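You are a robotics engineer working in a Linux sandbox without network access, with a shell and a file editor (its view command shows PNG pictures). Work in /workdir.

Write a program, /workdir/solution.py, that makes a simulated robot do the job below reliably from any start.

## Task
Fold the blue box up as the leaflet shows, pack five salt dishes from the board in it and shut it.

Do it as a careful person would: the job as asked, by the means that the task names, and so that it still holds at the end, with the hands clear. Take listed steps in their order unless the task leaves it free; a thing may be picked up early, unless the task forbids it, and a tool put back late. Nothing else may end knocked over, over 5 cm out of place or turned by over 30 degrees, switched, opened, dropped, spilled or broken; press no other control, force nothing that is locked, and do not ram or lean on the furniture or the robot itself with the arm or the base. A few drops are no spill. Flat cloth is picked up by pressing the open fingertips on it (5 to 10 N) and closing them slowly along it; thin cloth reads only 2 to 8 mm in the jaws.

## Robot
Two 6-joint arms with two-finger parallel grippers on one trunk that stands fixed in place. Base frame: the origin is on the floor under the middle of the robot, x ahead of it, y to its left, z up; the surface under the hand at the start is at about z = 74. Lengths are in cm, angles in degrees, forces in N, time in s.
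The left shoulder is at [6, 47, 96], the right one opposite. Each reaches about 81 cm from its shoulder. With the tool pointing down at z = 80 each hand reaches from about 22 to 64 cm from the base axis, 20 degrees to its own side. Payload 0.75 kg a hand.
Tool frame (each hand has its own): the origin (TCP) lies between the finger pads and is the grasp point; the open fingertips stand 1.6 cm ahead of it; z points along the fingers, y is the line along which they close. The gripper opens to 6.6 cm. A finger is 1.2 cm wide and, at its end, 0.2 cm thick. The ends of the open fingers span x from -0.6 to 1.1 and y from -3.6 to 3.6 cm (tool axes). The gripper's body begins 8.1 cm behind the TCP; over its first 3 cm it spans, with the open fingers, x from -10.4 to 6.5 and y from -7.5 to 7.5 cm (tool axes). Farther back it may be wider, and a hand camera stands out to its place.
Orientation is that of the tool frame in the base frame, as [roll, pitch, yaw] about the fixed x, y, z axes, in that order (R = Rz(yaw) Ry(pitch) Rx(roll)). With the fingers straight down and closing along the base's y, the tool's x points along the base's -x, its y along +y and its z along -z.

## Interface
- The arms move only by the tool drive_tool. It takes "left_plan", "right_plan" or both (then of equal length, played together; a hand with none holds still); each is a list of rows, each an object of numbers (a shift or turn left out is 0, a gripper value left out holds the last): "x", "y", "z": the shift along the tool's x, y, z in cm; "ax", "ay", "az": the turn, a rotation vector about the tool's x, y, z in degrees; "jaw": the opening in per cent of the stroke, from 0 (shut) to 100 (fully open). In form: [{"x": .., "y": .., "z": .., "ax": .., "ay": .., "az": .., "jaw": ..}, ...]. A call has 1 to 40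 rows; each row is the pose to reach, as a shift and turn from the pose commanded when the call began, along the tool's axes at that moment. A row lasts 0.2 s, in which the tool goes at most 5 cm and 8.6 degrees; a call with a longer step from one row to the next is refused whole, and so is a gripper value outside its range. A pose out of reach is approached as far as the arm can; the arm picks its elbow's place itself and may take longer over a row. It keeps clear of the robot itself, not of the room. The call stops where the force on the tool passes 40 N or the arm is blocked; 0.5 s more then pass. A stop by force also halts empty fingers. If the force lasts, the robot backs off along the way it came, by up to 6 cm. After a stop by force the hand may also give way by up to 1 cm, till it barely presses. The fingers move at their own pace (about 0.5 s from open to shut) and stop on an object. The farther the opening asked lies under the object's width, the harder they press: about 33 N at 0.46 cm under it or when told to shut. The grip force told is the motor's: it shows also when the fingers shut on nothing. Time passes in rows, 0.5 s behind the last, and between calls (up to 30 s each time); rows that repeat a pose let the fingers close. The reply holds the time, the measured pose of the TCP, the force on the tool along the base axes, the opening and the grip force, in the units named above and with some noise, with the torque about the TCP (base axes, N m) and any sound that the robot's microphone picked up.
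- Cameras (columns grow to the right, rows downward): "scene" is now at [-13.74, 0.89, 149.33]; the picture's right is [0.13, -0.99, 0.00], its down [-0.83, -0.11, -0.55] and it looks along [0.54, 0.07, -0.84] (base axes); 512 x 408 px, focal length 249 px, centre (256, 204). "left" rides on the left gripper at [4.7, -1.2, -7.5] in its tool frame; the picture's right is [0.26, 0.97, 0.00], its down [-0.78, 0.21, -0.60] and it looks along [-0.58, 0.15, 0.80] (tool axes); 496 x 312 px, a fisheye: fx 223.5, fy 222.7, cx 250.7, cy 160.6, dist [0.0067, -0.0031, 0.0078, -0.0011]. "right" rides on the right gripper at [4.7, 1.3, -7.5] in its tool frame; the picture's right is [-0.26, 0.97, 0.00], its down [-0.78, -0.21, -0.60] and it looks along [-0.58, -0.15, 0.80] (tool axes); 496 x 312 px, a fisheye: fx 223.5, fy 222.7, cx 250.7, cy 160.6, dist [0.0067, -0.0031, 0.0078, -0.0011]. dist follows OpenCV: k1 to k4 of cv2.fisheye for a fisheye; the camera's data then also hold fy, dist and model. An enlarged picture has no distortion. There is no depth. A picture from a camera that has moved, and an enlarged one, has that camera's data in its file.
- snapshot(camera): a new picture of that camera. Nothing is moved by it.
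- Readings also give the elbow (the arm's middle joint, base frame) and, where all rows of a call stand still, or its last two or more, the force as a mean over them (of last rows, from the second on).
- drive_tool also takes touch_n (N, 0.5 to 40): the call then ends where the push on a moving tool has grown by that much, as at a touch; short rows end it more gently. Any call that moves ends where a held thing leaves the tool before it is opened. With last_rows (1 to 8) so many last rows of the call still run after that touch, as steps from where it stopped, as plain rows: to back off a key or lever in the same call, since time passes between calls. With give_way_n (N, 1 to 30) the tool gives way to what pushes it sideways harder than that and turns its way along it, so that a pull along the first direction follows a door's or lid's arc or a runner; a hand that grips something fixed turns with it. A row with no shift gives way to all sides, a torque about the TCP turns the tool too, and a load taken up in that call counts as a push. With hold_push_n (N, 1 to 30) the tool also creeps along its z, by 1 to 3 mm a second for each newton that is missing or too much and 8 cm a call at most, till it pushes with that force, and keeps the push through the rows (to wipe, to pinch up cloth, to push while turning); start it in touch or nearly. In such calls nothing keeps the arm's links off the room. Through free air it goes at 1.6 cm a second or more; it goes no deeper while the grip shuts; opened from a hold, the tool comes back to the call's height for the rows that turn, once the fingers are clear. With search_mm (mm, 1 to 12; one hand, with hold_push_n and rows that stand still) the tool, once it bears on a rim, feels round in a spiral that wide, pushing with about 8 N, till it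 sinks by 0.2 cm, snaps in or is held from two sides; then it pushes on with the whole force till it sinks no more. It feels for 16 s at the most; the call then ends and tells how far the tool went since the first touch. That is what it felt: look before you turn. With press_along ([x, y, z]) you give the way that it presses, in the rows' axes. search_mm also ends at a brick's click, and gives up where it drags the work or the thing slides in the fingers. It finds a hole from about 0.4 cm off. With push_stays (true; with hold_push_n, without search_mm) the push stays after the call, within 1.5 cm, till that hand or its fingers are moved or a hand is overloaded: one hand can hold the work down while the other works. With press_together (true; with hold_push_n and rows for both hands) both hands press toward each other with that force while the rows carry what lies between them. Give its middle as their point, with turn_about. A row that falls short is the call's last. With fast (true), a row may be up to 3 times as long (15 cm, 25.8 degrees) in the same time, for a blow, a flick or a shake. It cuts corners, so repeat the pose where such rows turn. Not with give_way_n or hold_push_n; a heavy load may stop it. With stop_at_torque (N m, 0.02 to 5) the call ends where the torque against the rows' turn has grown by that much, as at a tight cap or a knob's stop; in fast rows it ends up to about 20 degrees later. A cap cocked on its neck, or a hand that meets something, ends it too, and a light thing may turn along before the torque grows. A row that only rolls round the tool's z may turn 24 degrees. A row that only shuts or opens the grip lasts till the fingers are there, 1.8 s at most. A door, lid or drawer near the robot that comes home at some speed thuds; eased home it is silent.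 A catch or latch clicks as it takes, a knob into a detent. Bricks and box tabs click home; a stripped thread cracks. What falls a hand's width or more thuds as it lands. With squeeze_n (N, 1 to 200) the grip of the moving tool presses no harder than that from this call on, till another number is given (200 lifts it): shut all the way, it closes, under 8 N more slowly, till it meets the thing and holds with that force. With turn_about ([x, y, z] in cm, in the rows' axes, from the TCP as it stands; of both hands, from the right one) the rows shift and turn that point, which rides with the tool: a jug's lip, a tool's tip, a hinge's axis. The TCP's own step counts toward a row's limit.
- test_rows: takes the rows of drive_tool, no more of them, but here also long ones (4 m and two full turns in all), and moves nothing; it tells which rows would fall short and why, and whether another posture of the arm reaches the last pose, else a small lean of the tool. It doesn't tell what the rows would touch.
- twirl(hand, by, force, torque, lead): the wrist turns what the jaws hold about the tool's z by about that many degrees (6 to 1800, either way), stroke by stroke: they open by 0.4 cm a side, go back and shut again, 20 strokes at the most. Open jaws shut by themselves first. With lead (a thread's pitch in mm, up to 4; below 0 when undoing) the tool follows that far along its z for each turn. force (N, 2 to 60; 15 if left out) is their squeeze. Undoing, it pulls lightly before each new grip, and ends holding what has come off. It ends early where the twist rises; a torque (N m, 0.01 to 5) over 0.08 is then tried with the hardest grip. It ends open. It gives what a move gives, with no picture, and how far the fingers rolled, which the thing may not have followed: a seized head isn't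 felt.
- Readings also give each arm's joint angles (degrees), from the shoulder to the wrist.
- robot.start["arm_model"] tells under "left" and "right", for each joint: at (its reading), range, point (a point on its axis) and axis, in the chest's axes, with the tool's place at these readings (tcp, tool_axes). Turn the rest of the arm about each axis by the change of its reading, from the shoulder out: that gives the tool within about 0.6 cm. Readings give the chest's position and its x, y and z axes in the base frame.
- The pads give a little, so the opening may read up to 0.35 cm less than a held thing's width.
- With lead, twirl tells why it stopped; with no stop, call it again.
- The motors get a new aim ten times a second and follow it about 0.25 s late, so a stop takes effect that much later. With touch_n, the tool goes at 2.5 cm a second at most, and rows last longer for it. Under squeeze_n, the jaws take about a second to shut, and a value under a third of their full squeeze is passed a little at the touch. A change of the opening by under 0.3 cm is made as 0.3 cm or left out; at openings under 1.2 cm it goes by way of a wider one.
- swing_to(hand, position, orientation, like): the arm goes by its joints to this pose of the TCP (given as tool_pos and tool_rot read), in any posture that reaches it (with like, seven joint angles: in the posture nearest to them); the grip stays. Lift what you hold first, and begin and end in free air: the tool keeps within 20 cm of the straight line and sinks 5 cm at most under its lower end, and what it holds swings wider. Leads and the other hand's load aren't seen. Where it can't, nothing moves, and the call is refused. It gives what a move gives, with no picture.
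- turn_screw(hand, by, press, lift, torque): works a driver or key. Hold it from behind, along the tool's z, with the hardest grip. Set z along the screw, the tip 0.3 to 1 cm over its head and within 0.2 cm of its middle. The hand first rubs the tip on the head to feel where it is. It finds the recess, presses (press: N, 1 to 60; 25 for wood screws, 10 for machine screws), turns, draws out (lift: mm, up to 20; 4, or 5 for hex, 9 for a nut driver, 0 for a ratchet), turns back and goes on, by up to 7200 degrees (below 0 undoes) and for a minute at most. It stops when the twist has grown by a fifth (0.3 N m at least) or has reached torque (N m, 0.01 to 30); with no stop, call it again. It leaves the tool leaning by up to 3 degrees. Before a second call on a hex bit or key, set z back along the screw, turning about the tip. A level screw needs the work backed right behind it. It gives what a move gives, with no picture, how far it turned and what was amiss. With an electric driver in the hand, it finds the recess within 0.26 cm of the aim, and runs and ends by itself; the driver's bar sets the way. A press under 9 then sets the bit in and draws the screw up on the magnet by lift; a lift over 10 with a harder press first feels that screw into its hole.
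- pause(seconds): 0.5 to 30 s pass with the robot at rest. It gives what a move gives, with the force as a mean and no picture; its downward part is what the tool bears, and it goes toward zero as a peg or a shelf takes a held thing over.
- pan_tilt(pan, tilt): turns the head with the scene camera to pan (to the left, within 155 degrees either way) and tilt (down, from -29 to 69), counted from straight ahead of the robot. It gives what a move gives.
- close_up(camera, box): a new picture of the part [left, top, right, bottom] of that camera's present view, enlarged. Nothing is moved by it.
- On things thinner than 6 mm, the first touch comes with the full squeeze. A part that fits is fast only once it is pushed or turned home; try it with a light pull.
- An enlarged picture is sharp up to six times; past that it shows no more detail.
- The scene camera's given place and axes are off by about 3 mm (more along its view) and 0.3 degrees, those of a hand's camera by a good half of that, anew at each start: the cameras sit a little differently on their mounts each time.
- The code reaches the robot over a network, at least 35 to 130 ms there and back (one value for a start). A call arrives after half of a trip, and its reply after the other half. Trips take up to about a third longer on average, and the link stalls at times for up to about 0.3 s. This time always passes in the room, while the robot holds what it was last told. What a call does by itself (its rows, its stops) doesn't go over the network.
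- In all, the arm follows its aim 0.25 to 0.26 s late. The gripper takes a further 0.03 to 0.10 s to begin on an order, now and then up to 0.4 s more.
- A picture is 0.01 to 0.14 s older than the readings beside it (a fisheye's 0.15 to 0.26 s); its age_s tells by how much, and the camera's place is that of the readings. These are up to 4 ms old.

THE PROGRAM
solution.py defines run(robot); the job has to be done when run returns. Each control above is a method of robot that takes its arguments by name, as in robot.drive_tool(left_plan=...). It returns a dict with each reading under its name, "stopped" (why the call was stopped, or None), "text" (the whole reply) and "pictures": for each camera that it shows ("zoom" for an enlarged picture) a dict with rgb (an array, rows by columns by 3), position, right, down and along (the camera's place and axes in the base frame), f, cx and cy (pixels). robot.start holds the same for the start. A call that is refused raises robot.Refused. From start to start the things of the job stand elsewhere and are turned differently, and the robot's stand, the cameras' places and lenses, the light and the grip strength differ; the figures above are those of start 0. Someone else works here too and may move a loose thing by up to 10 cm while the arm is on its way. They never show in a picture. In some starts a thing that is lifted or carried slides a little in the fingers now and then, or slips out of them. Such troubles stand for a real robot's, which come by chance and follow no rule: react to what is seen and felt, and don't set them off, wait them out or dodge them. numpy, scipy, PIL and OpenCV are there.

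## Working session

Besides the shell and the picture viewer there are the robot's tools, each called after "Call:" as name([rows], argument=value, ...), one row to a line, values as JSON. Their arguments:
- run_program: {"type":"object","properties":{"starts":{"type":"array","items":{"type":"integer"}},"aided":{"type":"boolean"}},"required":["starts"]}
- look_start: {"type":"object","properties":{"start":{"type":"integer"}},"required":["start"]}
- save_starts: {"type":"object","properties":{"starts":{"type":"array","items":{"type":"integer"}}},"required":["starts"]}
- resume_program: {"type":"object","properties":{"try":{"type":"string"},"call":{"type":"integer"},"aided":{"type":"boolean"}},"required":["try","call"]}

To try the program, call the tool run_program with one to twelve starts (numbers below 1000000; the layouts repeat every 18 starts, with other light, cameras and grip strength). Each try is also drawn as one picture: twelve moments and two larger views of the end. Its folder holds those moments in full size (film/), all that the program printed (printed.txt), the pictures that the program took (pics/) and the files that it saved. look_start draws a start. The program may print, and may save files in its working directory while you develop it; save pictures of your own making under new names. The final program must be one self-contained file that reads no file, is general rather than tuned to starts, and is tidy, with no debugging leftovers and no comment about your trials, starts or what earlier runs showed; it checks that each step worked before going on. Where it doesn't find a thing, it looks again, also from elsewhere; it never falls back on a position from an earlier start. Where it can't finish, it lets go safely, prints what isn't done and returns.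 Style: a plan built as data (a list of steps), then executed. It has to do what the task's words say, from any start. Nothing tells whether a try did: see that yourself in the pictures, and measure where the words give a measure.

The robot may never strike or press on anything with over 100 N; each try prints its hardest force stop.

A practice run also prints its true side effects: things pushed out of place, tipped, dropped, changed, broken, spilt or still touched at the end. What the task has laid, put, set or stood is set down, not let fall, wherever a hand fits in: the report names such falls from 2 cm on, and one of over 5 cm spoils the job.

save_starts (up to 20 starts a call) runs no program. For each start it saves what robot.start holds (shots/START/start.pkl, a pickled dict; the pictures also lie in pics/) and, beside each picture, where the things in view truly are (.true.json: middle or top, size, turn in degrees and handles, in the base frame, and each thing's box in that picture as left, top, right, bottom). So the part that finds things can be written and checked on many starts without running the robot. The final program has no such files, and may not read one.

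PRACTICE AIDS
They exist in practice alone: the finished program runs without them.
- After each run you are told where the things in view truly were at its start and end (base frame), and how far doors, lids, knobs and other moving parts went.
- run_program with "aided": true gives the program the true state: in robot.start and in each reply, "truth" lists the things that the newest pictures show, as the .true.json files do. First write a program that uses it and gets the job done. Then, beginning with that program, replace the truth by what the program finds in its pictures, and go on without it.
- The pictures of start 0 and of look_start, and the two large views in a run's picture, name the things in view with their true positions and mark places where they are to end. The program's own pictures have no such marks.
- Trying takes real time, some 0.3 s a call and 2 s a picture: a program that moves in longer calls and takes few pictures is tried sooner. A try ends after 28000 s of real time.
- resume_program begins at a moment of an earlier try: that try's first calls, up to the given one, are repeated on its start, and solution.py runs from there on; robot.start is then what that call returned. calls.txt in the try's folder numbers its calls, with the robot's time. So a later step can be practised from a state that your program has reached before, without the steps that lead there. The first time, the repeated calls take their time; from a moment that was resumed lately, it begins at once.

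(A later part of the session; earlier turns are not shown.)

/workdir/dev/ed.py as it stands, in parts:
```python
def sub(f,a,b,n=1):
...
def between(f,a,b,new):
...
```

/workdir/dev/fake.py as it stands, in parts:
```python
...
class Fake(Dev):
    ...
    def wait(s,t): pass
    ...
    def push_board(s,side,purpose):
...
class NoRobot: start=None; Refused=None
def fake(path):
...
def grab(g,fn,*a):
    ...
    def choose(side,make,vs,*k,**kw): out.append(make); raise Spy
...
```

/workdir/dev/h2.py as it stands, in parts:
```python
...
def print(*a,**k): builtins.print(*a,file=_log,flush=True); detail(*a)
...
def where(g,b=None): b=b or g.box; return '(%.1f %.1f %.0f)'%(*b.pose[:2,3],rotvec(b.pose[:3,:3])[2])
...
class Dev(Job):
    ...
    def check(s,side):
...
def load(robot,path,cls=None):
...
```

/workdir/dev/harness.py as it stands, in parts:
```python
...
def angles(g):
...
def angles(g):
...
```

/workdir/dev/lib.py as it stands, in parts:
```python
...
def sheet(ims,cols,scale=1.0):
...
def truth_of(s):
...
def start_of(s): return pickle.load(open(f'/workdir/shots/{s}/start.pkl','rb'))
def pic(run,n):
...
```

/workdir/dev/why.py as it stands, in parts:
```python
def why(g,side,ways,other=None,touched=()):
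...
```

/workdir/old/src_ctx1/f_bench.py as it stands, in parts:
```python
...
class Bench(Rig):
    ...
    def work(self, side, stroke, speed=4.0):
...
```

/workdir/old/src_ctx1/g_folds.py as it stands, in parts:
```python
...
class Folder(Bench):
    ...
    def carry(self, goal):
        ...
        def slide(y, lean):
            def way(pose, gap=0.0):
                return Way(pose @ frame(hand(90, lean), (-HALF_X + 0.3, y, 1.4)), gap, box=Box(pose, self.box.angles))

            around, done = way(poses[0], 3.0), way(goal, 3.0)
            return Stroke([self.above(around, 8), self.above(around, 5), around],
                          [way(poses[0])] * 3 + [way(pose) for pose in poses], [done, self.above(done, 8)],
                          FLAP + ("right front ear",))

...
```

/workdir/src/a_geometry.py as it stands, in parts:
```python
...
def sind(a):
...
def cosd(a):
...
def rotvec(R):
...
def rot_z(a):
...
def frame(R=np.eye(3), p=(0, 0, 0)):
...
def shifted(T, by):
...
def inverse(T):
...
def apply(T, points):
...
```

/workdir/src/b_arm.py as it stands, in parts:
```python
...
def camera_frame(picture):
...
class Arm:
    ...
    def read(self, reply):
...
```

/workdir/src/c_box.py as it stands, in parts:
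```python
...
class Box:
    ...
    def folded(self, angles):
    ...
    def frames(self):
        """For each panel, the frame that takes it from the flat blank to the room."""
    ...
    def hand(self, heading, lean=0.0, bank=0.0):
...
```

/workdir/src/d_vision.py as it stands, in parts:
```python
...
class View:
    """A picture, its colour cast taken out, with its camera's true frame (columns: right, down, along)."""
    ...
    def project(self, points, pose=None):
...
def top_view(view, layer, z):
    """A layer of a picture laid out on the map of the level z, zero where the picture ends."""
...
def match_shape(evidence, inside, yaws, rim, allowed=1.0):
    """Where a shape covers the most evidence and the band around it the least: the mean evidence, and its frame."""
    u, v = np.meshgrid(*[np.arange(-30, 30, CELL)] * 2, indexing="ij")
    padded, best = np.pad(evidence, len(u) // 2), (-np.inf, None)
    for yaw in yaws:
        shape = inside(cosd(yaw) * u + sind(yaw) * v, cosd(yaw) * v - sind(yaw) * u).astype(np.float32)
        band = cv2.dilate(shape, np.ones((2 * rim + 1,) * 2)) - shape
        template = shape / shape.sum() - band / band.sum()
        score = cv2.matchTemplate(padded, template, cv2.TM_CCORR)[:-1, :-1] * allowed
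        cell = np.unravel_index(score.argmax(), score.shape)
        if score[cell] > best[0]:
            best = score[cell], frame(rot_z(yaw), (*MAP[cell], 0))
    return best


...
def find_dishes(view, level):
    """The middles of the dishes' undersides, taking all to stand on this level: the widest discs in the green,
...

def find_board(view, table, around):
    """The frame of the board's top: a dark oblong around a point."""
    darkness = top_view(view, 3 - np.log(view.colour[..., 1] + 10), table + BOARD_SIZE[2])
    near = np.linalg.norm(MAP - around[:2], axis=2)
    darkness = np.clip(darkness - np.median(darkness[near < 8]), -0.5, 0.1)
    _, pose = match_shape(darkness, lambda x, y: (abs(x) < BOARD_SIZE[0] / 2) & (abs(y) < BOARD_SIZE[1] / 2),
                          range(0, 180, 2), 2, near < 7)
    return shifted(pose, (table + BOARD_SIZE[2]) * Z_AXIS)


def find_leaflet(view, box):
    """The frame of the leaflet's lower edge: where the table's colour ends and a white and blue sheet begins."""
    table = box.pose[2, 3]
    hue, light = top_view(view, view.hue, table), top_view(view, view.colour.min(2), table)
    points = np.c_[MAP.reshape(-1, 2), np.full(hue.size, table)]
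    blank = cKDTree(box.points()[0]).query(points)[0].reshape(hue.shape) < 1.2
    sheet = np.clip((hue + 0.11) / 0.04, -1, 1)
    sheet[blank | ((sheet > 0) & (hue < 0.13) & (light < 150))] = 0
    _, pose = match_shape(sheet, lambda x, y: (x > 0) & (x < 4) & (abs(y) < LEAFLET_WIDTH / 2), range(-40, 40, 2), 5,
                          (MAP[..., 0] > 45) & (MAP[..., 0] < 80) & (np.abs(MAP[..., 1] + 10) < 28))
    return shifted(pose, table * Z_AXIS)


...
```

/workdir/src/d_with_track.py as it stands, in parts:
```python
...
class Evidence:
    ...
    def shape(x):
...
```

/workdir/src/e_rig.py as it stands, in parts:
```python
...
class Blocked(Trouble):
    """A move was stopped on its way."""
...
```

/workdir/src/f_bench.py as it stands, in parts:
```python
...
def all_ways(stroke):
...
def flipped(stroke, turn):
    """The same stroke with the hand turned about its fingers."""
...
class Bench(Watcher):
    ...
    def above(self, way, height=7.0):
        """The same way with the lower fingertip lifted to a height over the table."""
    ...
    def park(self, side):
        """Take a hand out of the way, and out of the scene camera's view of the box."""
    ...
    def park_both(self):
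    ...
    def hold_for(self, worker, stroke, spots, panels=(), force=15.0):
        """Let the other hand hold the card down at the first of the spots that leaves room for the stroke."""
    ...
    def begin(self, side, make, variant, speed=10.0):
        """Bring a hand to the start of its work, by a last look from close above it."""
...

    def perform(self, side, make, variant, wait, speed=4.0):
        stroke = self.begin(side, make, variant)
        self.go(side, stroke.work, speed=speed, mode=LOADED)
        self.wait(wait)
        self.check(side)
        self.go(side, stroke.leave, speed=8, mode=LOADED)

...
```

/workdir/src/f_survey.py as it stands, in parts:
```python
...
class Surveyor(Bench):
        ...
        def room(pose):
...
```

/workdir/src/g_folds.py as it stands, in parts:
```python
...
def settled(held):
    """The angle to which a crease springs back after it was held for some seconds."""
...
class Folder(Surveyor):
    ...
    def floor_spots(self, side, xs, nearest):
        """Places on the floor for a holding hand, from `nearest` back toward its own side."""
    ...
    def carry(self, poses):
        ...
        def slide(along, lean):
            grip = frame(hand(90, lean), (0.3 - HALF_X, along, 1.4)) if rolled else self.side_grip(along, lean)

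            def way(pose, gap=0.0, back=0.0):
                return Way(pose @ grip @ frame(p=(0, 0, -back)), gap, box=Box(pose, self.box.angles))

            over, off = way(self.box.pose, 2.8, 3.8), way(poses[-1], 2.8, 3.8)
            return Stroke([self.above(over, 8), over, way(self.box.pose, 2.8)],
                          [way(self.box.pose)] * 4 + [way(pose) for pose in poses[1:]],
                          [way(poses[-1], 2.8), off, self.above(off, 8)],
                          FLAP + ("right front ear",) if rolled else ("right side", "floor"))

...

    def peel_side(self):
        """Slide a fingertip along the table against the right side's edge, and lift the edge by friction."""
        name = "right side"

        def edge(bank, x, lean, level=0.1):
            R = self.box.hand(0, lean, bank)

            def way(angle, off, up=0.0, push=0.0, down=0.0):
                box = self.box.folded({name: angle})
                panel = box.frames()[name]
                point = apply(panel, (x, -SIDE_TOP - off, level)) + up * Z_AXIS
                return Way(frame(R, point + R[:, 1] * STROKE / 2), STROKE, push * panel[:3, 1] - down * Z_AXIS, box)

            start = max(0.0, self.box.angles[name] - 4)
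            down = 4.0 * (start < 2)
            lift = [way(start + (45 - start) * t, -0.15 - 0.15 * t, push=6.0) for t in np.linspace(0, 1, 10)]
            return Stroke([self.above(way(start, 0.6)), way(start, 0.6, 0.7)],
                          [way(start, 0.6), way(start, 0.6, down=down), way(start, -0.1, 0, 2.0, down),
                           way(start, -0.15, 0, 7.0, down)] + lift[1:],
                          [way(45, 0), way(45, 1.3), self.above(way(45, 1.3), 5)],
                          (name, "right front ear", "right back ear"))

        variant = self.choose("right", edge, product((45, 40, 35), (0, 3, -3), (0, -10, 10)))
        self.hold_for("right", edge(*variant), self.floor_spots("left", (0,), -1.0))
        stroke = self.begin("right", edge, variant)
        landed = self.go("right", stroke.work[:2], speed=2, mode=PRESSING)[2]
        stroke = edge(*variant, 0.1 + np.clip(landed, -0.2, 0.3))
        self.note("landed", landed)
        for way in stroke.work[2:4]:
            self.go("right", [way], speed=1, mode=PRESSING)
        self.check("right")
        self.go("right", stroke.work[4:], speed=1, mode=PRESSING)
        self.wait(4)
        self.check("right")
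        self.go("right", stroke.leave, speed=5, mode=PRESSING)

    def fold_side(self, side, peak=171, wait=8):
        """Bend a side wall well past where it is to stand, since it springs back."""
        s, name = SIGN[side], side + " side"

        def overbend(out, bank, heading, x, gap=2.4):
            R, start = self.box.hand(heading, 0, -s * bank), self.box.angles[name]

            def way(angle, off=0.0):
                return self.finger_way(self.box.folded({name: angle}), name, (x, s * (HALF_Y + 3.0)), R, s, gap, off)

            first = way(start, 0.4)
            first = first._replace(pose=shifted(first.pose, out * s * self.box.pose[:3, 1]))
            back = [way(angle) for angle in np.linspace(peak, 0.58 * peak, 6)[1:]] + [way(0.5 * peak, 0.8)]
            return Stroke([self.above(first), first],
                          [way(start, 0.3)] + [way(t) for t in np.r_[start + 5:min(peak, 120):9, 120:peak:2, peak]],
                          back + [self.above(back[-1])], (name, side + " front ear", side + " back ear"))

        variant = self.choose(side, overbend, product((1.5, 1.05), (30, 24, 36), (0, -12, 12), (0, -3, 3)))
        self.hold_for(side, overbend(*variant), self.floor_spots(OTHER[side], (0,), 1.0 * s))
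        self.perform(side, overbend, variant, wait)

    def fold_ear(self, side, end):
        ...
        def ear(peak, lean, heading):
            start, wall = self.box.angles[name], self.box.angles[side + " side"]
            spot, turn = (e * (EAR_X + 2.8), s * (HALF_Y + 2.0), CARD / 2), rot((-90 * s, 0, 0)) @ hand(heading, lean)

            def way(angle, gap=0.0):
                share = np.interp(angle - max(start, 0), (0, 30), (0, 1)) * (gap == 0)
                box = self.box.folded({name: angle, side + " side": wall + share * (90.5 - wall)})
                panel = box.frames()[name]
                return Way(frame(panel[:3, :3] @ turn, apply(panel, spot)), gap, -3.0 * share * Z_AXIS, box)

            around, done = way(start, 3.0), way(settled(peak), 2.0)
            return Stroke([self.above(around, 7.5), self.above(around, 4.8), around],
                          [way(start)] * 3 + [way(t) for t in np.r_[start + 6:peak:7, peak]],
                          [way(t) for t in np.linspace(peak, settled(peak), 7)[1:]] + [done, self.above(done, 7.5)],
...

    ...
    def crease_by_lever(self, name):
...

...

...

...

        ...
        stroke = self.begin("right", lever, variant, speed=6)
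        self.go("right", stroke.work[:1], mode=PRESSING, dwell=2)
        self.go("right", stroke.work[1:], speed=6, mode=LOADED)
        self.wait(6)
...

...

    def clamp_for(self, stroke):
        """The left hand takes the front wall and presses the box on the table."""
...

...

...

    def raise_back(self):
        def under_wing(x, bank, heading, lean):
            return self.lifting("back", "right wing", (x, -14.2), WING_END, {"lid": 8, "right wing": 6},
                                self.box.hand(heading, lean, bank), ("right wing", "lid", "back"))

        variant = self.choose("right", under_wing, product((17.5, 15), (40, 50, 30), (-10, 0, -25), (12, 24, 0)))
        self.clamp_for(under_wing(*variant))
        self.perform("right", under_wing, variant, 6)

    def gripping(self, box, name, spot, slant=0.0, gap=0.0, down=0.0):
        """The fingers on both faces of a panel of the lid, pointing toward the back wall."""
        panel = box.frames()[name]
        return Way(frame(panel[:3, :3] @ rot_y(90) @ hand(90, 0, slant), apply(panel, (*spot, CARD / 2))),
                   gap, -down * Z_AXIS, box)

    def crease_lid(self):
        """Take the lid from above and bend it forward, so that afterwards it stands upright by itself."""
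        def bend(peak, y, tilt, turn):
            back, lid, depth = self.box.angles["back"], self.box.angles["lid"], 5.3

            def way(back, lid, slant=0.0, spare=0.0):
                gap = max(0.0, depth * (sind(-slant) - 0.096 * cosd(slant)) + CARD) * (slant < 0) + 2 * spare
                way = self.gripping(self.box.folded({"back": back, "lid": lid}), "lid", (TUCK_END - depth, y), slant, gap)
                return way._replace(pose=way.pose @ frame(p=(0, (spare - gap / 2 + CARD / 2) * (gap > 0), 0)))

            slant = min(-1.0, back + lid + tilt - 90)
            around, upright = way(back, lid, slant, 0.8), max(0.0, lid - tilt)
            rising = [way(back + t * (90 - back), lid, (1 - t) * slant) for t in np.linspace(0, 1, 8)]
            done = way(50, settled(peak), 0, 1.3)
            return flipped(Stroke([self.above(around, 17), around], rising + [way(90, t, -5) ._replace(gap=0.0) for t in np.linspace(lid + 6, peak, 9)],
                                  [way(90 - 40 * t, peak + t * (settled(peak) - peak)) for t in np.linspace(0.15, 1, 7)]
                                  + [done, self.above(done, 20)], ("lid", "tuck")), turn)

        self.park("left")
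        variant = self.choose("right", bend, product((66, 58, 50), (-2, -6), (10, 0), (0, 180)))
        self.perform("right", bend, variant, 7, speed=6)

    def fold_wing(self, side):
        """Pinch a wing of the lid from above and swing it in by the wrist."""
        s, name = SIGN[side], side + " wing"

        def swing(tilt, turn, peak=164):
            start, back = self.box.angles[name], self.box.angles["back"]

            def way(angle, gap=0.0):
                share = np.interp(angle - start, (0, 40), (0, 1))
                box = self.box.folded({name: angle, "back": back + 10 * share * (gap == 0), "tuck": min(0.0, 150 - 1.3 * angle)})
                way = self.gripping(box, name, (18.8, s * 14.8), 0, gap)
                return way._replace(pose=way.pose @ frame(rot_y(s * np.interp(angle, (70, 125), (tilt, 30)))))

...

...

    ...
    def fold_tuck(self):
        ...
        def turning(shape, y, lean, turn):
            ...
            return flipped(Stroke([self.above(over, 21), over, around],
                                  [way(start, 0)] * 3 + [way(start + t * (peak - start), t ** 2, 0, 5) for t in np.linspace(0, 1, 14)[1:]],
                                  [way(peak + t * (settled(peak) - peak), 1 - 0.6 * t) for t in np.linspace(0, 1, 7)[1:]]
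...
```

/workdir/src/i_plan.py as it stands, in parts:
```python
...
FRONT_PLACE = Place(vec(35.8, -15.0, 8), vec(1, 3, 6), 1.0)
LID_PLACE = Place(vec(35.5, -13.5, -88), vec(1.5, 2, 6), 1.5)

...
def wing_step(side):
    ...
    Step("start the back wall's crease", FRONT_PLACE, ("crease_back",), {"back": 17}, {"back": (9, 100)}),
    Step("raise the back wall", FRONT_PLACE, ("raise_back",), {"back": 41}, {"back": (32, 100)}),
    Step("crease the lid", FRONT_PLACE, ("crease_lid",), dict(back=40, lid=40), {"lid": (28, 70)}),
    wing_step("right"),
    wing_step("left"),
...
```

```bash
cd /workdir; head -60 runs/090_start13/detail.txt | cut -c1-150; cat dev/fake.py dev/all.py; cat dev/finders.py | head -50
```

```text
   calibrated [5, 7] [0.33 0.34 0.51 0.31 0.38 1.   0.56 0.68 0.38 1.23 6.6  0.57 0.28] [ 33.93 -14.34  74.14] [-0.15 -0.61  0.2   0.22  0.19 -0.03]
   box (33.9 -14.3 28) board [42.5 21. ] 94.0 leaflet [ 63.5 -12. ] -8.0 5
1.peel_side c48
   right slide 1.5 [0, 0]
   right edge 1.5 [45, 0, 0]
   left holder 1.5 [6.6, [0.0, -1.0], 0, 42]
   landed -0.14481742583558344
  [69] p1 held  tip [ -0.   -14.47   2.31] F [ -1. -22.  10.] gap 6.60
  [72] p2 held  tip [ -0.46 -11.85   4.75] F [ 9.  0. -9.] gap 6.60
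   right edge 1.5 [45, 0, 0]
   landed -0.17487781197451113
  [86] p3 held  tip [ -0.   -14.56   2.29] F [ -3. -22.  11.] gap 6.60
  [89] p4 held  tip [ -0.57 -11.72   4.67] F [12.  1. -8.] gap 6.60
   right edge 1.5 [45, 0, 0]
   landed -0.14534802553986026
  [103] p5 held  tip [ -0.03 -14.6    2.31] F [  4. -23.  10.] gap 6.60
  [106] p6 held  tip [ -0.43 -11.83   4.67] F [ 9.  1. -8.] gap 6.60
   right edge 1.5 [45, 0, 0]
   landed -0.16425547893136638
  [119] p7 held  tip [  0.02 -14.6    2.3 ] F [  8. -21.  10.] gap 6.60
  [122] p8 held rs=49 tip [  0.   -13.12   5.33] F [ 14. -10.   0.] gap 6.60
  [128] rs=24
2.fold_side c128
   right overbend 1.5 [1.5, 30, 0, 0]
  [135] p9 held rs=91 tip [ -0.04 -12.07   3.69] F [12. -2. -8.] gap 2.52
  [141] rs=50
3.crease_by_lever c141
   right slide 1.5 [0, 0]
  [149] p10 held rs=50 tip [ -5.75 -13.37   0.9 ] F [10.  0. -7.] gap 0.18
   right lever 1.5 [50, 0]
   left pin 1.5 [[2.0, 14.4], 0, 12, 0]
  [163] p11 held back=11 ls=44 lw=12 TILT 50 tip [ 2.49 -3.65 21.52] F [-11.  -7.  -4.] gap 0.21
  [172] ls=21
4.fold_side c172
   left overbend 1.5 [1.5, 30, 0, 0]
   right holder 1.5 [6.6, [0.0, 1.0], 25, 30]
  NOTE 183 r3 l force
  [187] p12 held back=0 ls=158 lfe=-71 lbe=-71 tip [0.4  9.16 1.91] F [-5. 15. 11.] gap 2.43
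  [193] (35.7 -17.4 2) ls=94 lfe=-40 lbe=-40
5.fold_side c193
   right overbend 1.5 [1.5, 30, 0, 0]
   left holder 1.1 [6.6, [0.0, 2.0], 25, 42]
  [208] p13 held ls=94 lfe=-40 rs=160 rfe=-76 rbe=-76 tip [ 0.54 -9.21  1.82] F [ 1. -2. 16.] gap 2.28
  [214] rs=95 rfe=-43 rbe=-43
6.fold_ear c214
   right ear 1.5 [152, 0, 0]
   left holder 1.4 [6.6, [0.0, 6.0], -25, 36]
  [228] p14 held lbe=-40 rs=92 rfe=-43 rbe=152 tip [  3.14 -11.47   2.61] F [1. 5. 0.] gap 0.18
  [234] rbe=90
7.fold_ear c234
   right ear 1.5 [125, 0, 0]
  [241] p15 held rfe=124 rbe=90 tip [ -4.2  -10.74   1.97] F [-6. -3.  5.] gap 0.18
  [247] rs=89 rfe=73
   right ear 1.5 [152, 0, 180]
  [255] p16 held rfe=149 tip [ -3.3  -11.75   2.09] F [-6. -4.  6.] gap 0.21
  [261] rfe=89
8.fold_ear c261
   right ear 1.4 [100, 0, 0]
  [271] p17 held lbe=78 lw=1 tip [ 5.41 10.45  2.46] F [ 6.  8. -3.] gap 0.18
  [275] (30.8 -13.0 -21) lbe=38
"""runs steps against a perfect robot with no physics, to try the planning"""
import sys,os; sys.path.insert(0,'/workdir/dev'); os.chdir('/tmp')
import h2
from h2 import *
h2._log=sys.stdout
from builtins import print
class Fake(Dev):
    calls=rows=looks=0; quiet=True
    def drive(s,side,track,mode):
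        a=s.arms[side]; path,gaps,forces=zip(*track); aims=a.aims(path,forces); rows,_=plan_rows(a,aims,gaps); assert len(rows)<=40,len(rows)
        a.command,a.opening,a.push,a.joints,a.gap=a.tool(aims[-1]),gaps[-1],forces[-1],path[-1],(4.0 if gaps[-1]==3.2 else gaps[-1]); s.calls+=1; s.rows+=len(rows); s.heard+='click'; return len(track)
    def wait(s,t): pass
    def peek(s,*a,**k): pass
    def save(s,*a): pass
    def look(s,expect=None):
        s.looks+=1
        if expect:
            s.box=s.box.folded(expect); n=[n for n in s.notes if n[1]=='ear']
            if n: s.box=s.box.folded({list(expect)[0]:settled(n[-1][2][1][0])-2})
    def note(s,*w):
        s.notes.append(w)
        if not s.quiet: Dev.note(s,*w)
    def count_dishes(s): s.take_stock()
    def carry_out(s,step): Job.carry_out(s,step)
    verbose=True
    def hand_view(s,side): pass
    def zoom(s,*a): pass
    def push_board(s,side,purpose):
        B=s.board; sh=getattr(s,purpose)()
        def fb(v,t,a):
            d=sh*[n for n in s.notes if n[1]=='pushing'][-1][2][1][0]; s.loose=[x+d for x in s.loose]; s.notes.append(('MOVE','board',round(np.linalg.norm(d)))); return shifted(B,d)
        h2.find_board=fb; super().push_board(side,purpose)
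    def dishes_in(s,v): return s.loose
    def transfer(s,side,dish,target,*how):
        super().transfer(side,dish,target,*how); s.loose=[d for d in s.loose if d is not dish]; t=target(); s.notes.append(('MOVE',side,how[0]))
        if t[1]>-5: s.loose.append(t)
        else: s.packed.append(apply(inverse(s.box.pose),t))
class NoRobot: start=None; Refused=None
def fake(path):
    g=load(NoRobot,path,Fake); g.notes=[]; g.quiet=False; return g
LAY=pickle.load(open('/workdir/dev/layouts.pkl','rb'))
def layout(s):
    class R: start=start_of(s)
    g=Fake(R); g.notes=[]; t=truth_of(s); b=t['blue box']
    g.box=Box(frame(rot_z(b['yaw']+90),(*b['centre'][:2],74.0))); g.board,g.leaflet=LAY[s]; g.board=shifted(g.board,(0.5,0,0))
    g.clutter=pickle.load(open('/workdir/dev/clutter.pkl','rb'))[s]; g.loose=[vec(*d[:2],75.2) for d in t['dishes']]; g.take_stock(); g.park_both(); return g
exec(open('/workdir/dev/why.py').read())
def state(k):
    A={}
    for st in PLAN[:k]: A.update(st.expect)
    return A
def at(s,k,x,y,yaw):
    g=layout(s); g.box=Box(frame(rot_z(yaw),(x,y,74))).folded(state(k)); return g
def grab(g,fn,*a):
    out=[]
    def choose(side,make,vs,*k,**kw): out.append(make); raise Spy
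    g.choose=choose
    try: fn(*a)
    except Spy: pass
    del g.choose; return out[0]
exec(open('/workdir/dev/fake.py').read())
def one(s):
    g=layout(s); out=['== %d %s'%(s,where(g))]; last=where(g); t0=time.time()
    for k,step in enumerate(PLAN):
        g.notes=[]
        try: g.carry_out(step); err=''
        except Trouble as e:
            err='FAIL %s: %s'%(step.name,e); g.box=g.box.folded(step.expect)
        w=where(g); low=['%s %s %.1f'%(n[0][0],n[1],n[2][0]) for n in g.notes if len(n)==3 and isinstance(n[2],tuple) and n[2][0]<0.45]
        mv=''.join('%s%d '%(n[1][0],n[2]) for n in g.notes if n[0]=='MOVE' and (n[1]=='board' or n[2]>34))
        txt=' '.join(filter(None,[w if w!=last else '','; '.join(dict.fromkeys(low)),mv,err])); last=w
        if txt: out.append('[%d] %s'%(k,txt))
    return ' '.join(out)+''
if __name__=='__main__':
    import multiprocessing as mp
    with mp.Pool(2) as p:
        for r in p.imap(one,[int(a) for a in sys.argv[1:]] or range(18)): print(r,flush=True)
exec(open('/workdir/dev/lib.py').read())
LAY=pickle.load(open('/workdir/dev/layouts.pkl','rb'))
def blank(s): b=truth_of(s)['blue box']; return Box(frame(rot_z(b['yaw']+90),(*b['centre'][:2],74.0)))
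def off(A,B): e=inverse(A)@B; return '%.1f %.1f %.0f'%(*e[:2,3],(rotvec(e[:3,:3])[2]+90)%180-90)
for s in range(18):
    p=start_of(s)['pictures']['scene']; v=View(p,camera_frame(p)); D=np.array(find_dishes(v,75.2)); T=np.array(truth_of(s)['dishes'])[:,:2]; e=D[:,:2]-T[cdist(D[:,:2],T).argmin(1)]
    b=find_blank(v,74)
    print(s,'leaf',off(LAY[s][1],find_leaflet(v,blank(s))),'| dishes',len(D),np.linalg.norm(e-np.median(e,0),axis=1).max().round(1),'| board',off(LAY[s][0],find_board(v,74,D)),'| blank',b and off(blank(s).pose,b.pose))
```

```bash
cd /workdir; ls runs/090_start21/pics | tr '\n' ' '; cat > /tmp/a.py <<'E'
exec(open('/workdir/dev/lib.py').read())
ims=[]
for r in ['090_start21','090_start16','090_start28','090_start4','093_start5','093_start22']:
    fs=sorted(glob.glob('/workdir/runs/%s/pics/*_zoom.png'%r))
    print(r,[f.split('/')[-1][:3] for f in fs[:6]])
    ims.append(cv2.imread(fs[3]))
cv2.imwrite('/workdir/v/a.png',sheet(ims,3))
E
python3 /tmp/a.py
```

```text
000_left.json 000_left.png 000_right.json 000_right.png 000_scene.json 000_scene.png 004_scene.json 004_scene.png 005_zoom.json 005_zoom.png 009_left.json 009_left.png 013_left.json 013_left.png 017_left.json 017_left.png 021_left.json 021_left.png 025_left.json 025_left.png 030_right.json 030_right.png 034_right.json 034_right.png 037_right.json 037_right.png 041_right.json 041_right.png 047_right.json 047_right.png 051_right.json 051_right.png 055_right.json 055_right.png 057_zoom.json 057_zoom.png 058_scene.json 058_scene.png 059_zoom.json 059_zoom.png 060_scene.json 060_scene.png 061_zoom.json 061_zoom.png 071_zoom.json 071_zoom.png 072_zoom.json 072_zoom.png 073_zoom.json 073_zoom.png 090_start21 ['005', '057', '059', '061', '071', '072']
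090_start16 ['005', '057', '059', '061', '065', '072']
090_start28 ['005', '057', '059', '061', '070', '071']
090_start4 ['005', '058', '060', '062', '072', '073']
093_start5 ['005', '057', '059', '061', '065', '072']
093_start22 ['005', '058', '060', '062', '064', '071']
```

View /workdir/v/a.png

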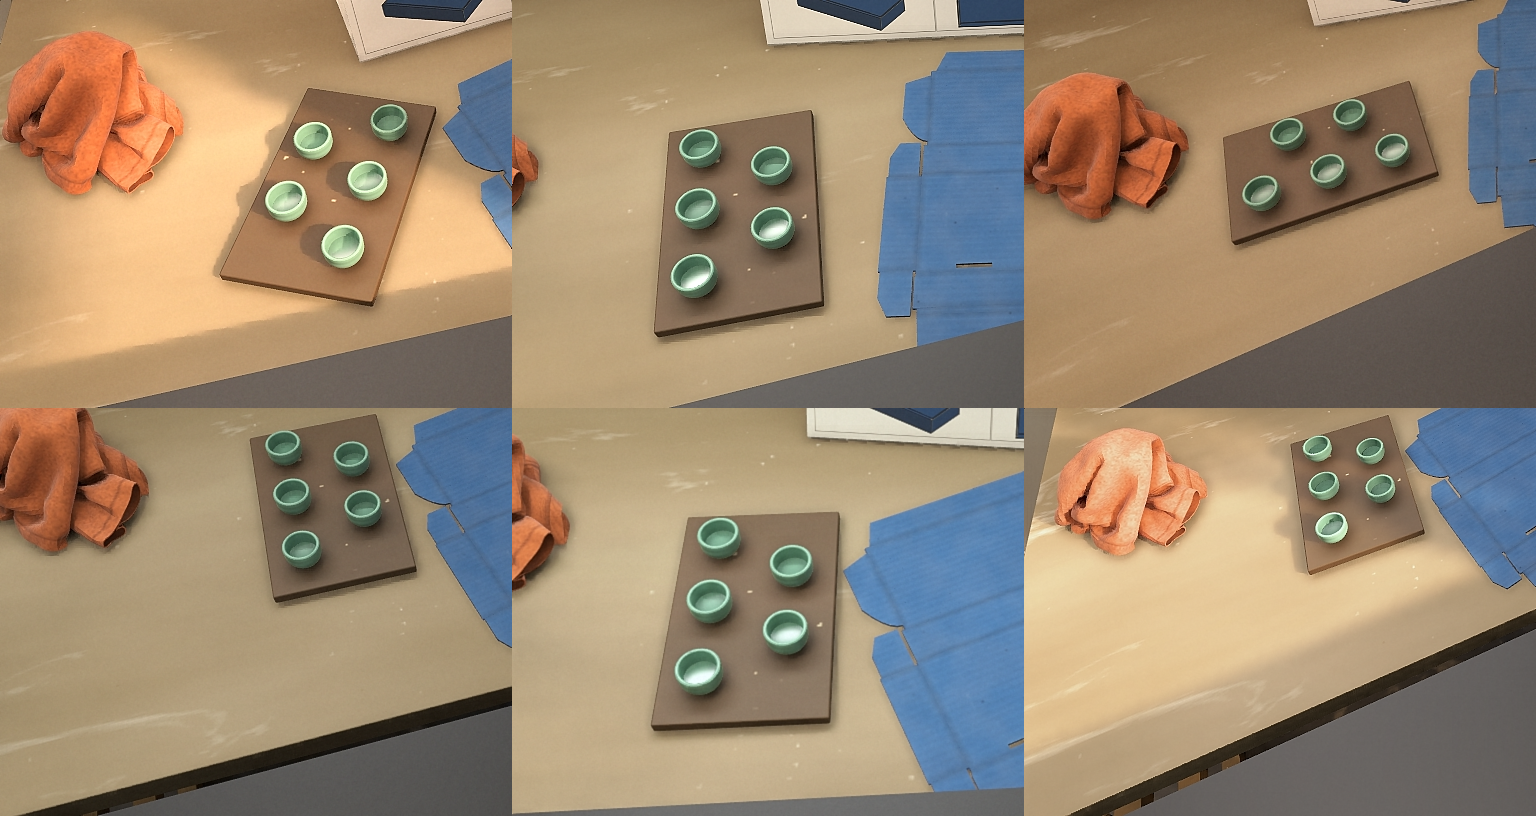

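```bash
cd /workdir; cat > /tmp/e.py <<'E'
exec(open('/workdir/dev/ed.py').read())
sub('d_vision',"""        template = shape / shape.sum() - band / band.sum()""","""        template = shape / shape.sum() - band / max(band.sum(), 1)""")
between('d_vision','def find_board(','def find_leaflet(','''def find_board(view, table, around):
    """The frame of the board's top: the oblong near a point across whose outline the picture gets lighter."""
    light = cv2.GaussianBlur(np.log(view.colour[..., 1] + 10), (0, 0), 1.0)
    slope = np.array(np.gradient(top_view(view, light, table + BOARD_SIZE[2] / 2)))
    slope /= np.hypot(*slope) + 0.08
    outflow = np.gradient(slope[0], axis=0) + np.gradient(slope[1], axis=1)
    _, pose = match_shape(outflow, lambda x, y: (abs(x) < BOARD_SIZE[0] / 2 + 0.1) & (abs(y) < BOARD_SIZE[1] / 2 + 0.3),
                          np.arange(0, 180, 1.5), 0, np.linalg.norm(MAP - around[:2], axis=2) < 9)
    return shifted(pose, (table + BOARD_SIZE[2]) * Z_AXIS)


''')
E
cat dev/ed.py; python3 /tmp/e.py; cat > /tmp/a.py <<'E'
exec(open('/workdir/dev/lib.py').read())
import os
LAY=pickle.load(open('/workdir/dev/layouts.pkl','rb'))
def off(A,B): e=inverse(A)@B; return '%.1f %.1f %.0f'%(*(B-A)[:2,3],(rotvec(e[:3,:3])[2]+90)%180-90)
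ims=[]
for r in sorted(glob.glob('/workdir/runs/09[03]*')):
    r=r.split('/')[-1]; s=int(r.split('start')[1])%18
    n=int(sorted(glob.glob('/workdir/runs/%s/pics/*_zoom.png'%r))[3].split('/')[-1][:3]); p=pic(r,n); v=View(p,camera_frame(p))
    D=find_dishes(v,75.2); B=find_board(v,74,np.median(D,0)); print(r,len(D),off(LAY[s][0],B),B[:2,3])
    im=v.rgb[:,:,::-1].copy(); cv2.polylines(im,[np.int32(v.project(apply(B,[(8,12.5,0),(8,-12.5,0),(-8,-12.5,0),(-8,12.5,0)])))],1,(0,0,255),1); ims.append(im)
cv2.imwrite('/workdir/v/a.png',sheet(ims,4,0.7))
out=[]
for s in sorted(map(int,os.listdir('/workdir/shots'))):
    p=start_of(s)['pictures']['scene']; v=View(p,camera_frame(p)); D=np.array(truth_of(s)['dishes']); out.append('%d: %s'%(s,off(LAY[s%18][0],find_board(v,74,np.median(D,0)))))
print(' | '.join(out))
E
python3 /tmp/a.py
```

```text
def sub(f,a,b,n=1):
    p='/workdir/src/'+f if '/' not in f else f; s=open(p).read(); assert s.count(a)>=1,('missing',a[:60]); assert n==0 or s.count(a)==1,('many',a[:60]); open(p,'w').write(s.replace(a,b))
def between(f,a,b,new):
    p='/workdir/src/'+f if '/' not in f else f; s=open(p).read(); i=s.index(a); j=s.index(b,i+1) if b else len(s); open(p,'w').write(s[:i]+new+s[j:])
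090_start0 5 0.0 0.0 -2 [37.5 16. ]
090_start13 5 -0.5 0.0 0 [42.  21.5]
090_start16 5 -1.0 -0.5 0 [39.5 16. ]
090_start21 5 -4.0 3.5 76 [36.5 10.5]
090_start28 5 -1.5 0.0 -2 [40.5  6.5]
090_start4 5 -2.5 0.0 4 [51.   2.5]
093_start0 5 0.0 0.0 -2 [37.5 16. ]
093_start11 5 -1.0 0.0 2 [39.5 11.5]
093_start13 5 -0.5 0.0 0 [42.  21.5]
093_start16 5 -1.0 -0.5 0 [39.5 16. ]
093_start22 5 -1.0 -0.5 0 [52.5  2. ]
093_start5 5 -1.5 0.0 0 [40.5 18. ]
0: 0.0 0.0 0 | 1: 0.0 0.0 0 | 2: 0.0 0.0 0 | 3: 0.0 0.0 0 | 4: 0.0 0.0 0 | 5: 0.0 0.0 0 | 6: 0.0 0.0 0 | 7: 0.0 0.0 0 | 8: 0.0 0.0 0 | 9: 0.5 0.0 0 | 10: 0.0 0.0 0 | 11: 0.0 0.0 0 | 12: 0.0 0.0 0 | 13: 0.0 0.0 0 | 14: 0.0 0.0 0 | 15: 0.0 0.0 0 | 16: 0.0 0.0 0 | 17: 0.0 0.0 0Traceback (most recent call last):
  File "/tmp/e.py", line 2, in <module>
    sub('d_vision',"""        template = shape / shape.sum() - band / band.sum()""","""        template = shape / shape.sum() - band / max(band.sum(), 1)""")
    ~~~^^^^^^^^^^^^^^^^^^^^^^^^^^^^^^^^^^^^^^^^^^^^^^^^^^^^^^^^^^^^^^^^^^^^^^^^^^^^^^^^^^^^^^^^^^^^^^^^^^^^^^^^^^^^^^^^^^^^^^^^^^^^^^^^^^^^^^^^^^^^^^^^^^^^^^
  File "<string>", line 2, in sub
FileNotFoundError: [Errno 2] No such file or directory: '/workdir/src/d_vision'
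```

```bash
cd /workdir; sed -i "s#p='/workdir/src/'+f if '/' not in f else f;#p=('/workdir/src/'+f.replace('.py','')+'.py') if '/' not in f else f;#" dev/ed.py; python3 /tmp/e.py && python3 /tmp/a.py
```

```text
090_start0 5 0.5 0.0 0 [38. 16.]
090_start13 5 0.5 0.0 0 [43.  21.5]
090_start16 5 0.5 0.0 -1 [41.  16.5]
090_start21 5 0.0 -0.5 0 [40.5  6.5]
090_start28 5 0.0 0.0 -1 [42.   6.5]
090_start4 5 0.0 0.0 2 [53.5  2.5]
093_start0 5 0.5 0.0 0 [38. 16.]
093_start11 5 0.0 0.0 1 [40.5 11.5]
093_start13 5 0.5 0.0 0 [43.  21.5]
093_start16 5 0.5 0.0 -1 [41.  16.5]
093_start22 5 0.5 -0.5 0 [54.  2.]
093_start5 5 0.0 0.0 -2 [42. 18.]
0: 0.5 0.0 -2 | 1: 0.5 0.0 -2 | 2: 0.5 0.0 0 | 3: 0.5 0.0 0 | 4: 0.5 0.0 0 | 5: 0.0 0.0 -2 | 6: 0.5 0.5 -2 | 7: 0.0 0.0 0 | 8: 0.5 0.5 -0 | 9: 0.5 0.0 0 | 10: 0.0 0.0 -1 | 11: 0.0 0.5 1 | 12: 0.5 0.5 -0 | 13: 0.5 0.0 0 | 14: 0.5 0.0 0 | 15: 0.0 0.0 1 | 16: 0.5 0.0 -1 | 17: 0.5 0.0 -2
```

```bash
cd /workdir; cat > /tmp/e.py <<'E'
exec(open('/workdir/dev/ed.py').read())
between('g_folds','    def peel_side(self):','    def fold_side(','''    def peel_side(self):
        """Slide a fingertip along the table against the right side's edge, and lift the edge by friction."""
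        name = "right side"

        def edge(bank, x, lean, level=0.05):
            R = self.box.hand(0, lean, bank)

            def way(angle, off, up=0.0, push=0.0, down=0.0):
                box = self.box.folded({name: angle})
                panel = box.frames()[name]
                point = apply(panel, (x, -SIDE_TOP - off, level)) + up * Z_AXIS
                return Way(frame(R, point + R[:, 1] * STROKE / 2), STROKE, push * panel[:3, 1] - down * Z_AXIS, box)

            return Stroke([self.above(way(0, 0.5)), way(0, 0.5, 0.7)],
                          [way(0, 0.5), way(0, 0.5, down=5), way(0, 0.5, down=1.5), way(0, 0, down=1.5),
                           way(0, -0.05, push=4, down=1.5), way(3, -0.08, push=4.5), way(7, -0.08, push=7)]
                          + [way(angle, -0.1, push=8) for angle in range(14, 43, 7)],
                          [way(42, 0), way(42, 1.3), self.above(way(42, 1.3), 5)],
                          (name, "right front ear", "right back ear"))

        variant = self.choose("right", edge, product((10, 13), (0, 3, -3), (0, -10, 10)))
        self.hold_for("right", edge(*variant), self.floor_spots("left", (0,), -1.0))
        stroke = self.begin("right", edge, variant)
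        landed = self.go("right", stroke.work[:2], speed=2, mode=PRESSING)[2]
        stroke = edge(*variant, 0.06 + np.clip(landed, -0.25, 0.3))
        self.go("right", stroke.work[2:5], speed=1, mode=PRESSING)
        self.go("right", stroke.work[5:], speed=1.3, mode=PRESSING)
        self.wait(3)
        self.check("right")
        self.go("right", stroke.leave, speed=5, mode=PRESSING)

''')
sub('f_bench','''    def perform(self, side, make, variant, wait, speed=4.0):
        stroke = self.begin(side, make, variant)
        self.go(side, stroke.work, speed=speed, mode=LOADED)''','''    def pinch(self, side, way):
        self.go(side, [way], mode=PRESSING, dwell=2)
        if self.arms[side].gap < 0.08:
            raise Blocked("the fingers shut on nothing")

    def perform(self, side, make, variant, wait, speed=4.0):
        stroke = self.begin(side, make, variant)
        if stroke.work[0].gap == 0:
            self.pinch(side, stroke.work[0])
        self.go(side, stroke.work, speed=speed, mode=LOADED)''')
sub('g_folds','[way(self.box.pose)] * 4 + [way(pose) for pose in poses[1:]],','[way(pose) for pose in poses],')
sub('g_folds','[way(start)] * 3 + [way(t) for t in np.r_[start + 6:peak:7, peak]]','[way(t) for t in np.r_[start:peak:7, peak]]',0)
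sub('g_folds','''self.go("right", stroke.work[:1], mode=PRESSING, dwell=2)''','''self.pinch("right", stroke.work[0])''',0)
sub('g_folds','''[way(start, 0)] * 3 + [way(start + t * (peak - start), t ** 2, 0, 5) for t in np.linspace(0, 1, 14)[1:]],''','''[way(start + t * (peak - start), t ** 2, 0, 5 * (t > 0)) for t in np.linspace(0, 1, 14)],''')
between('g_folds','            slant = min(-1.0, back','    def fold_wing(','''            slant = min(-1.0, back + lid + tilt - 90)
            around, done = way(back, lid, slant, 0.8), way(50, settled(peak), 0, 1.3)
            rising = [way(back + t * (90 - back), lid, (1 - t) * slant) for t in np.linspace(0, 1, 8)]
            bending = [way(90, angle, -5)._replace(gap=0.0) for angle in np.linspace(lid + 6, peak, 9)]
            easing = [way(90 - 40 * t, peak + t * (settled(peak) - peak)) for t in np.linspace(0.15, 1, 7)]
            return flipped(Stroke([self.above(around, 17), around], rising + bending,
                                  easing + [done, self.above(done, 20)], ("lid", "tuck")), turn)

        variant = self.choose("right", bend, product((66, 58), (-2, -6, -9), (10, 0), (0, 180)), enough=0.6)
        stroke = bend(*variant)
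        self.clamp_for(stroke._replace(work=stroke.work[:8], leave=[]))
        stroke = self.begin("right", bend, variant)
        self.go("right", stroke.work[:8], speed=5, mode=LOADED)
        self.pinch("right", stroke.work[7])
        self.check("right")
        self.box = stroke.work[7].box
        self.park("left")
        self.go("right", stroke.work[8:], speed=6, mode=LOADED)
        self.wait(7)
        self.check("right")
        self.go("right", stroke.leave, speed=8, mode=LOADED)
        self.box = stroke.leave[-1].box

''')
sub('/workdir/dev/fake.py',"h2.find_board=fb; super().push_board(side,purpose)","h2.find_board=fb; Job.push_board(s,side,purpose)")
sub('/workdir/dev/fake.py',"(4.0 if gaps[-1]==3.2 else gaps[-1])","(4.0 if gaps[-1]==3.2 else max(0.2,gaps[-1]))")
E
python3 /tmp/e.py; cat dev/why.py; cat > /tmp/a.py <<'E'
exec(open('/workdir/dev/fake.py').read())
g=fake('090_start13/s15'); print(where(g),g.box.angles['back'])
mk=grab(g,g.crease_lid)
for v in product((66,58),(-2,-6,-9),(10,0),(0,180)):
    st=mk(*v); print(v,round(g.room('right',all_ways(st),None,st.touched),2),end=' | ')
st=mk(66,-6,0,0); why(g,'right',st)
E
python3 /tmp/a.py
```

```text
def why(g,side,ways,other=None,touched=()):
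    arm=g.arms[side]
    for k,way in enumerate(ways):
        q=arm.joints_for(way.pose)
        if q is None: print(k,'no IK'); continue
        limbs, points = arm.limbs(q), apply(way.pose, hand_points(way.gap))
        d=dict(ease=1.5*arm.ease(q),plate=np.maximum(points[:, 0] - PLATE_EDGE, points[:, 2] - PLATE_TOP).min() - 0.7,table=points[-len(BODY):, 2].min() - g.table)
        d['things']=np.min(hand_distance(way.pose, way.gap, g.things))
        if other is not None:
            d['other']=np.min(hand_distance(way.pose, way.gap, other[0])); d['olimb']=np.min(hand_distance(way.pose, way.gap, other[1])) - LINK_RADIUS
        if way.box is not None:
            card, meant = way.box.points(touched); fingers, body = hand_distance(way.pose, way.gap, card)
            d['body']=body.min(); d['fing']=fingers[~meant].min()+(1.0 if touched else 0)
        bad={k:round(float(v),1) for k,v in d.items() if v<1}
        if bad: print(k,q.round(),bad)
class Spy(Exception): pass
def spy(g,fn,*a,variants=None,nth=0):
    """show why the nth choose of a step fails"""
    real=g.choose; n=[0]
    def choose(side,make,vs,other=None,enough=1.0,least=-0.3):
        if n[0]<nth: n[0]+=1; return real(side,make,vs,other,enough,least)
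        vs=list(vs)
        for v in (variants or vs[:1]):
            s=make(*v); print('variant',v); why(g,side,all_ways(s),other,s.touched)
        raise Spy
    g.choose=choose
    try: fn(*a)
    except Spy: pass
    del g.choose
(34.1 -13.9 -0) 38.49999999999985
(66, -2, 10, 0) -inf | (66, -2, 10, 180) -inf | (66, -2, 0, 0) -0.32 | (66, -2, 0, 180) -2.64 | (66, -6, 10, 0) -0.34 | (66, -6, 10, 180) -2.49 | (66, -6, 0, 0) -0.32 | (66, -6, 0, 180) -2.49 | (66, -9, 10, 0) -0.32 | (66, -9, 10, 180) -2.12 | (66, -9, 0, 0) -0.32 | (66, -9, 0, 180) -2.12 | (58, -2, 10, 0) -inf | (58, -2, 10, 180) -inf | (58, -2, 0, 0) 0.29 | (58, -2, 0, 180) -0.16 | (58, -6, 10, 0) -0.34 | (58, -6, 10, 180) -0.16 | (58, -6, 0, 0) 0.86 | (58, -6, 0, 180) 0.27 | (58, -9, 10, 0) 0.66 | (58, -9, 10, 180) 0.61 | (58, -9, 0, 0) 0.86 | (58, -9, 0, 180) 0.61 | Traceback (most recent call last):
  File "/tmp/a.py", line 6, in <module>
    st=mk(66,-6,0,0); why(g,'right',st)
                      ~~~^^^^^^^^^^^^^^
  File "<string>", line 4, in why
AttributeError: 'list' object has no attribute 'pose'
```

```bash
cd /workdir; cat > /tmp/a.py <<'E'
exec(open('/workdir/dev/fake.py').read())
g=fake('090_start13/s15')
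mk=grab(g,g.crease_lid)
st=mk(66,-6,0,0); why(g,'right',all_ways(st),None,st.touched)
for x,y,yaw in [(34,-14,0),(35,-14,0),(36,-15,8),(37,-15,8),(38,-15,8),(36,-18,8),(36,-22,8),(36,-15,16),(36,-15,-8),(36,-15,-20),(36,-15,-40),(36,-17,-60),(33,-20,-88),(35.5,-17,-88)]:
    g.box=Box(frame(rot_z(yaw),(x,y,g.table)),g.box.angles); mk=grab(g,g.crease_lid); o=[]
    for peak in (74,66,58):
        o.append(max((round(g.room('right',all_ways(st),None,st.touched),1),v) for v in product((peak,),(-2,-6,-9),(20,10,0),(0,180)) for st in [mk(*v)]))
    print(x,y,yaw,*['%.1f %s'%a for a in o])
E
python3 /tmp/a.py
```

```text
17 [ 74.  24. 135. -92.  63.  68.] {'plate': 0.9}
18 [ 77.  32. 135. -95.  73.  77.] {'plate': -0.3}
34 -14 0 -3.3 (74, -2, 0, 180) -0.3 (66, -2, 0, 0) 0.8 (58, -6, 0, 0)
35 -14 0 -2.9 (74, -2, 0, 180) -0.3 (66, -2, 0, 0) 1.5 (58, -9, 0, 0)
36 -15 8 -2.6 (74, -9, 0, 180) 0.3 (66, -9, 0, 0) 0.4 (58, -9, 0, 0)
37 -15 8 -2.6 (74, -6, 0, 180) -0.2 (66, -9, 0, 0) -0.2 (58, -9, 0, 0)
38 -15 8 -2.3 (74, -9, 0, 180) -0.7 (66, -9, 0, 180) -0.7 (58, -9, 0, 180)
36 -18 8 -2.6 (74, -9, 10, 180) 0.3 (66, -6, 0, 0) 1.0 (58, -9, 0, 0)
36 -22 8 -2.6 (74, -9, 10, 180) 0.3 (66, -2, 0, 0) 1.1 (58, -2, 0, 0)
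36 -15 16 -2.6 (74, -9, 0, 180) -0.9 (66, -9, 0, 180) -0.9 (58, -9, 0, 0)
36 -15 -8 -2.9 (74, -2, 10, 180) 0.1 (66, -2, 0, 0) 1.5 (58, -6, 0, 0)
36 -15 -20 -2.9 (74, -2, 20, 180) -0.0 (66, -2, 10, 0) 1.5 (58, -2, 0, 0)
36 -15 -40 -2.6 (74, -2, 20, 0) 0.3 (66, -2, 20, 0) 1.5 (58, -2, 20, 0)
36 -17 -60 0.8 (74, -2, 20, 0) 1.5 (66, -2, 20, 0) 1.5 (58, -2, 20, 0)
33 -20 -88 -3.2 (74, -9, 20, 0) -0.7 (66, -9, 0, 180) 1.5 (58, -6, 20, 0)
35.5 -17 -88 -6.2 (74, -9, 20, 180) -3.1 (66, -9, 20, 180) -0.0 (58, -9, 0, 180)
```

```bash
cd /workdir; cp -r src old/src_ctx4; cat > /tmp/e.py <<'E'
exec(open('/workdir/dev/ed.py').read())
between('g_folds','    def clamp_for(','    def gripping(','')
between('g_folds','    def crease_lid(','    def fold_wing(','''    def raise_back(self):
        """Pinch the lid's end and swing it up until the back wall meets the ears, then on over the box,
        so that afterwards the lid stands upright by itself."""
        back, lid, depth = self.box.angles["back"], self.box.angles["lid"], 5.3

        def swing(peak, tilt, y, turn):
            def way(back, lid, slant=0.0, spare=0.0):
                gap = max(0.0, depth * (sind(-slant) - 0.096 * cosd(slant))) + 2 * spare
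                way = self.gripping(self.box.folded({"back": back, "lid": lid}), "lid", (TUCK_END - depth, y), slant, gap)
                return way._replace(pose=way.pose @ frame(p=(0, spare - gap / 2, 0)))

            slant = min(0.0, back + lid + tilt - 90)
            around, done = way(back, lid, slant, 1.0), way(48, settled(peak), 0, 1.3)
            behind = around._replace(pose=shifted(around.pose, (depth + 1) * around.box.frames()["lid"][:3, 0]))
            closing = [way(back - t * slant, lid, (1 - t) * slant) for t in (0, 0.5, 1)]
            return flipped(Stroke([self.above(behind, 12), behind, around] + closing[:-1],
                                  [way(angle, lid) for angle in np.linspace(back - slant, 90, 8)]
                                  + [way(90, angle, -5) for angle in np.linspace(lid + 6, peak, 9)],
                                  [way(90 - 42 * t, peak + t * (settled(peak) - peak)) for t in np.linspace(0.15, 1, 7)]
                                  + [done, self.above(done, 20)], ("lid", "tuck")), turn)

        self.park("left")
        variant = self.choose("right", swing, product((68, 62), (60, 50, 40), (-2, -6, 3), (0, 180)), enough=0.6)
        self.perform("right", swing, variant, 8, speed=5)

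''')
between('i_plan','''    Step("raise the back wall"''','    wing_step("right")','''    Step("raise the back wall", BACK_PLACE, ("raise_back",), dict(back=46, lid=33), dict(back=(32, 100), lid=(25, 70))),
''')
sub('i_plan','LID_PLACE = ','BACK_PLACE = Place(vec(36.0, -17.0, -60), vec(1.5, 2, 6), 1.5)\nLID_PLACE = ')
E
python3 /tmp/e.py; cat > /tmp/a.py <<'E'
exec(open('/workdir/dev/fake.py').read())
g=fake('090_start13/s14'); g.park_both()
for yaw in (-40,-50,-60,-70,-80,-90):
  o=[]
  for x,y in [(32,-17),(34,-17),(36,-17),(38,-17),(34,-13),(36,-13),(34,-21),(36,-21),(38,-21),(34,-25)]:
    g.box=Box(frame(rot_z(yaw),(x,y,g.table)),g.box.angles); mk=grab(g,g.raise_back); r=[]
    for tilt in (60,45):
        best=-9
        for v in product((68,),(tilt,),(-2,-6,3),(0,180)):
            st=mk(*v); best=max(best,g.room('right',all_ways(st),None,st.touched,best))
        r.append('%.1f'%best)
    o.append('%d,%d: %s'%(x,y,'/'.join(r)))
  print(yaw,' | '.join(o))
E
python3 /tmp/a.py
```

```text
-40 32,-17: -1.7/-1.3 | 34,-17: -1.9/-1.2 | 36,-17: -3.0/-1.1 | 38,-17: -9.0/-0.9 | 34,-13: -1.9/-1.3 | 36,-13: -2.0/-1.3 | 34,-21: -2.2/-0.6 | 36,-21: -4.3/-1.1 | 38,-21: -9.0/-1.8 | 34,-25: -3.5/-0.6
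-50 32,-17: -0.2/-0.5 | 34,-17: -0.1/-0.1 | 36,-17: 0.4/0.4 | 38,-17: -0.1/-0.1 | 34,-13: -0.1/-0.1 | 36,-13: -0.6/-0.6 | 34,-21: -0.1/-0.1 | 36,-21: 0.1/0.4 | 38,-21: -0.1/0.9 | 34,-25: -0.1/0.9
-60 32,-17: 1.4/1.5 | 34,-17: 1.4/1.5 | 36,-17: 1.4/1.5 | 38,-17: 1.4/1.5 | 34,-13: 0.4/0.4 | 36,-13: 1.2/1.2 | 34,-21: 1.4/1.5 | 36,-21: 1.4/1.5 | 38,-21: 1.4/1.5 | 34,-25: 1.4/1.5
-70 32,-17: 0.8/0.8 | 34,-17: 0.8/0.8 | 36,-17: 1.3/1.3 | 38,-17: 1.4/1.5 | 34,-13: -1.1/-1.1 | 36,-13: -1.1/-1.1 | 34,-21: 1.4/1.5 | 36,-21: 1.4/1.5 | 38,-21: 1.4/1.5 | 34,-25: 1.4/1.5
-80 32,-17: -1.3/-1.4 | 34,-17: -1.5/-1.6 | 36,-17: -1.6/-1.8 | 38,-17: -1.9/-2.0 | 34,-13: -5.2/-5.2 | 36,-13: -5.6/-5.6 | 34,-21: 1.2/1.2 | 36,-21: 1.1/1.1 | 38,-21: 0.9/0.9 | 34,-25: 1.4/1.5
-90 32,-17: -4.5/-4.5 | 34,-17: -5.0/-5.0 | 36,-17: -5.6/-5.6 | 38,-17: -6.3/-6.3 | 34,-13: -9.0/-9.0 | 36,-13: -9.0/-9.0 | 34,-21: -1.6/-1.5 | 36,-21: -1.9/-1.9 | 38,-21: -2.3/-2.3 | 34,-25: 1.1/1.1
```

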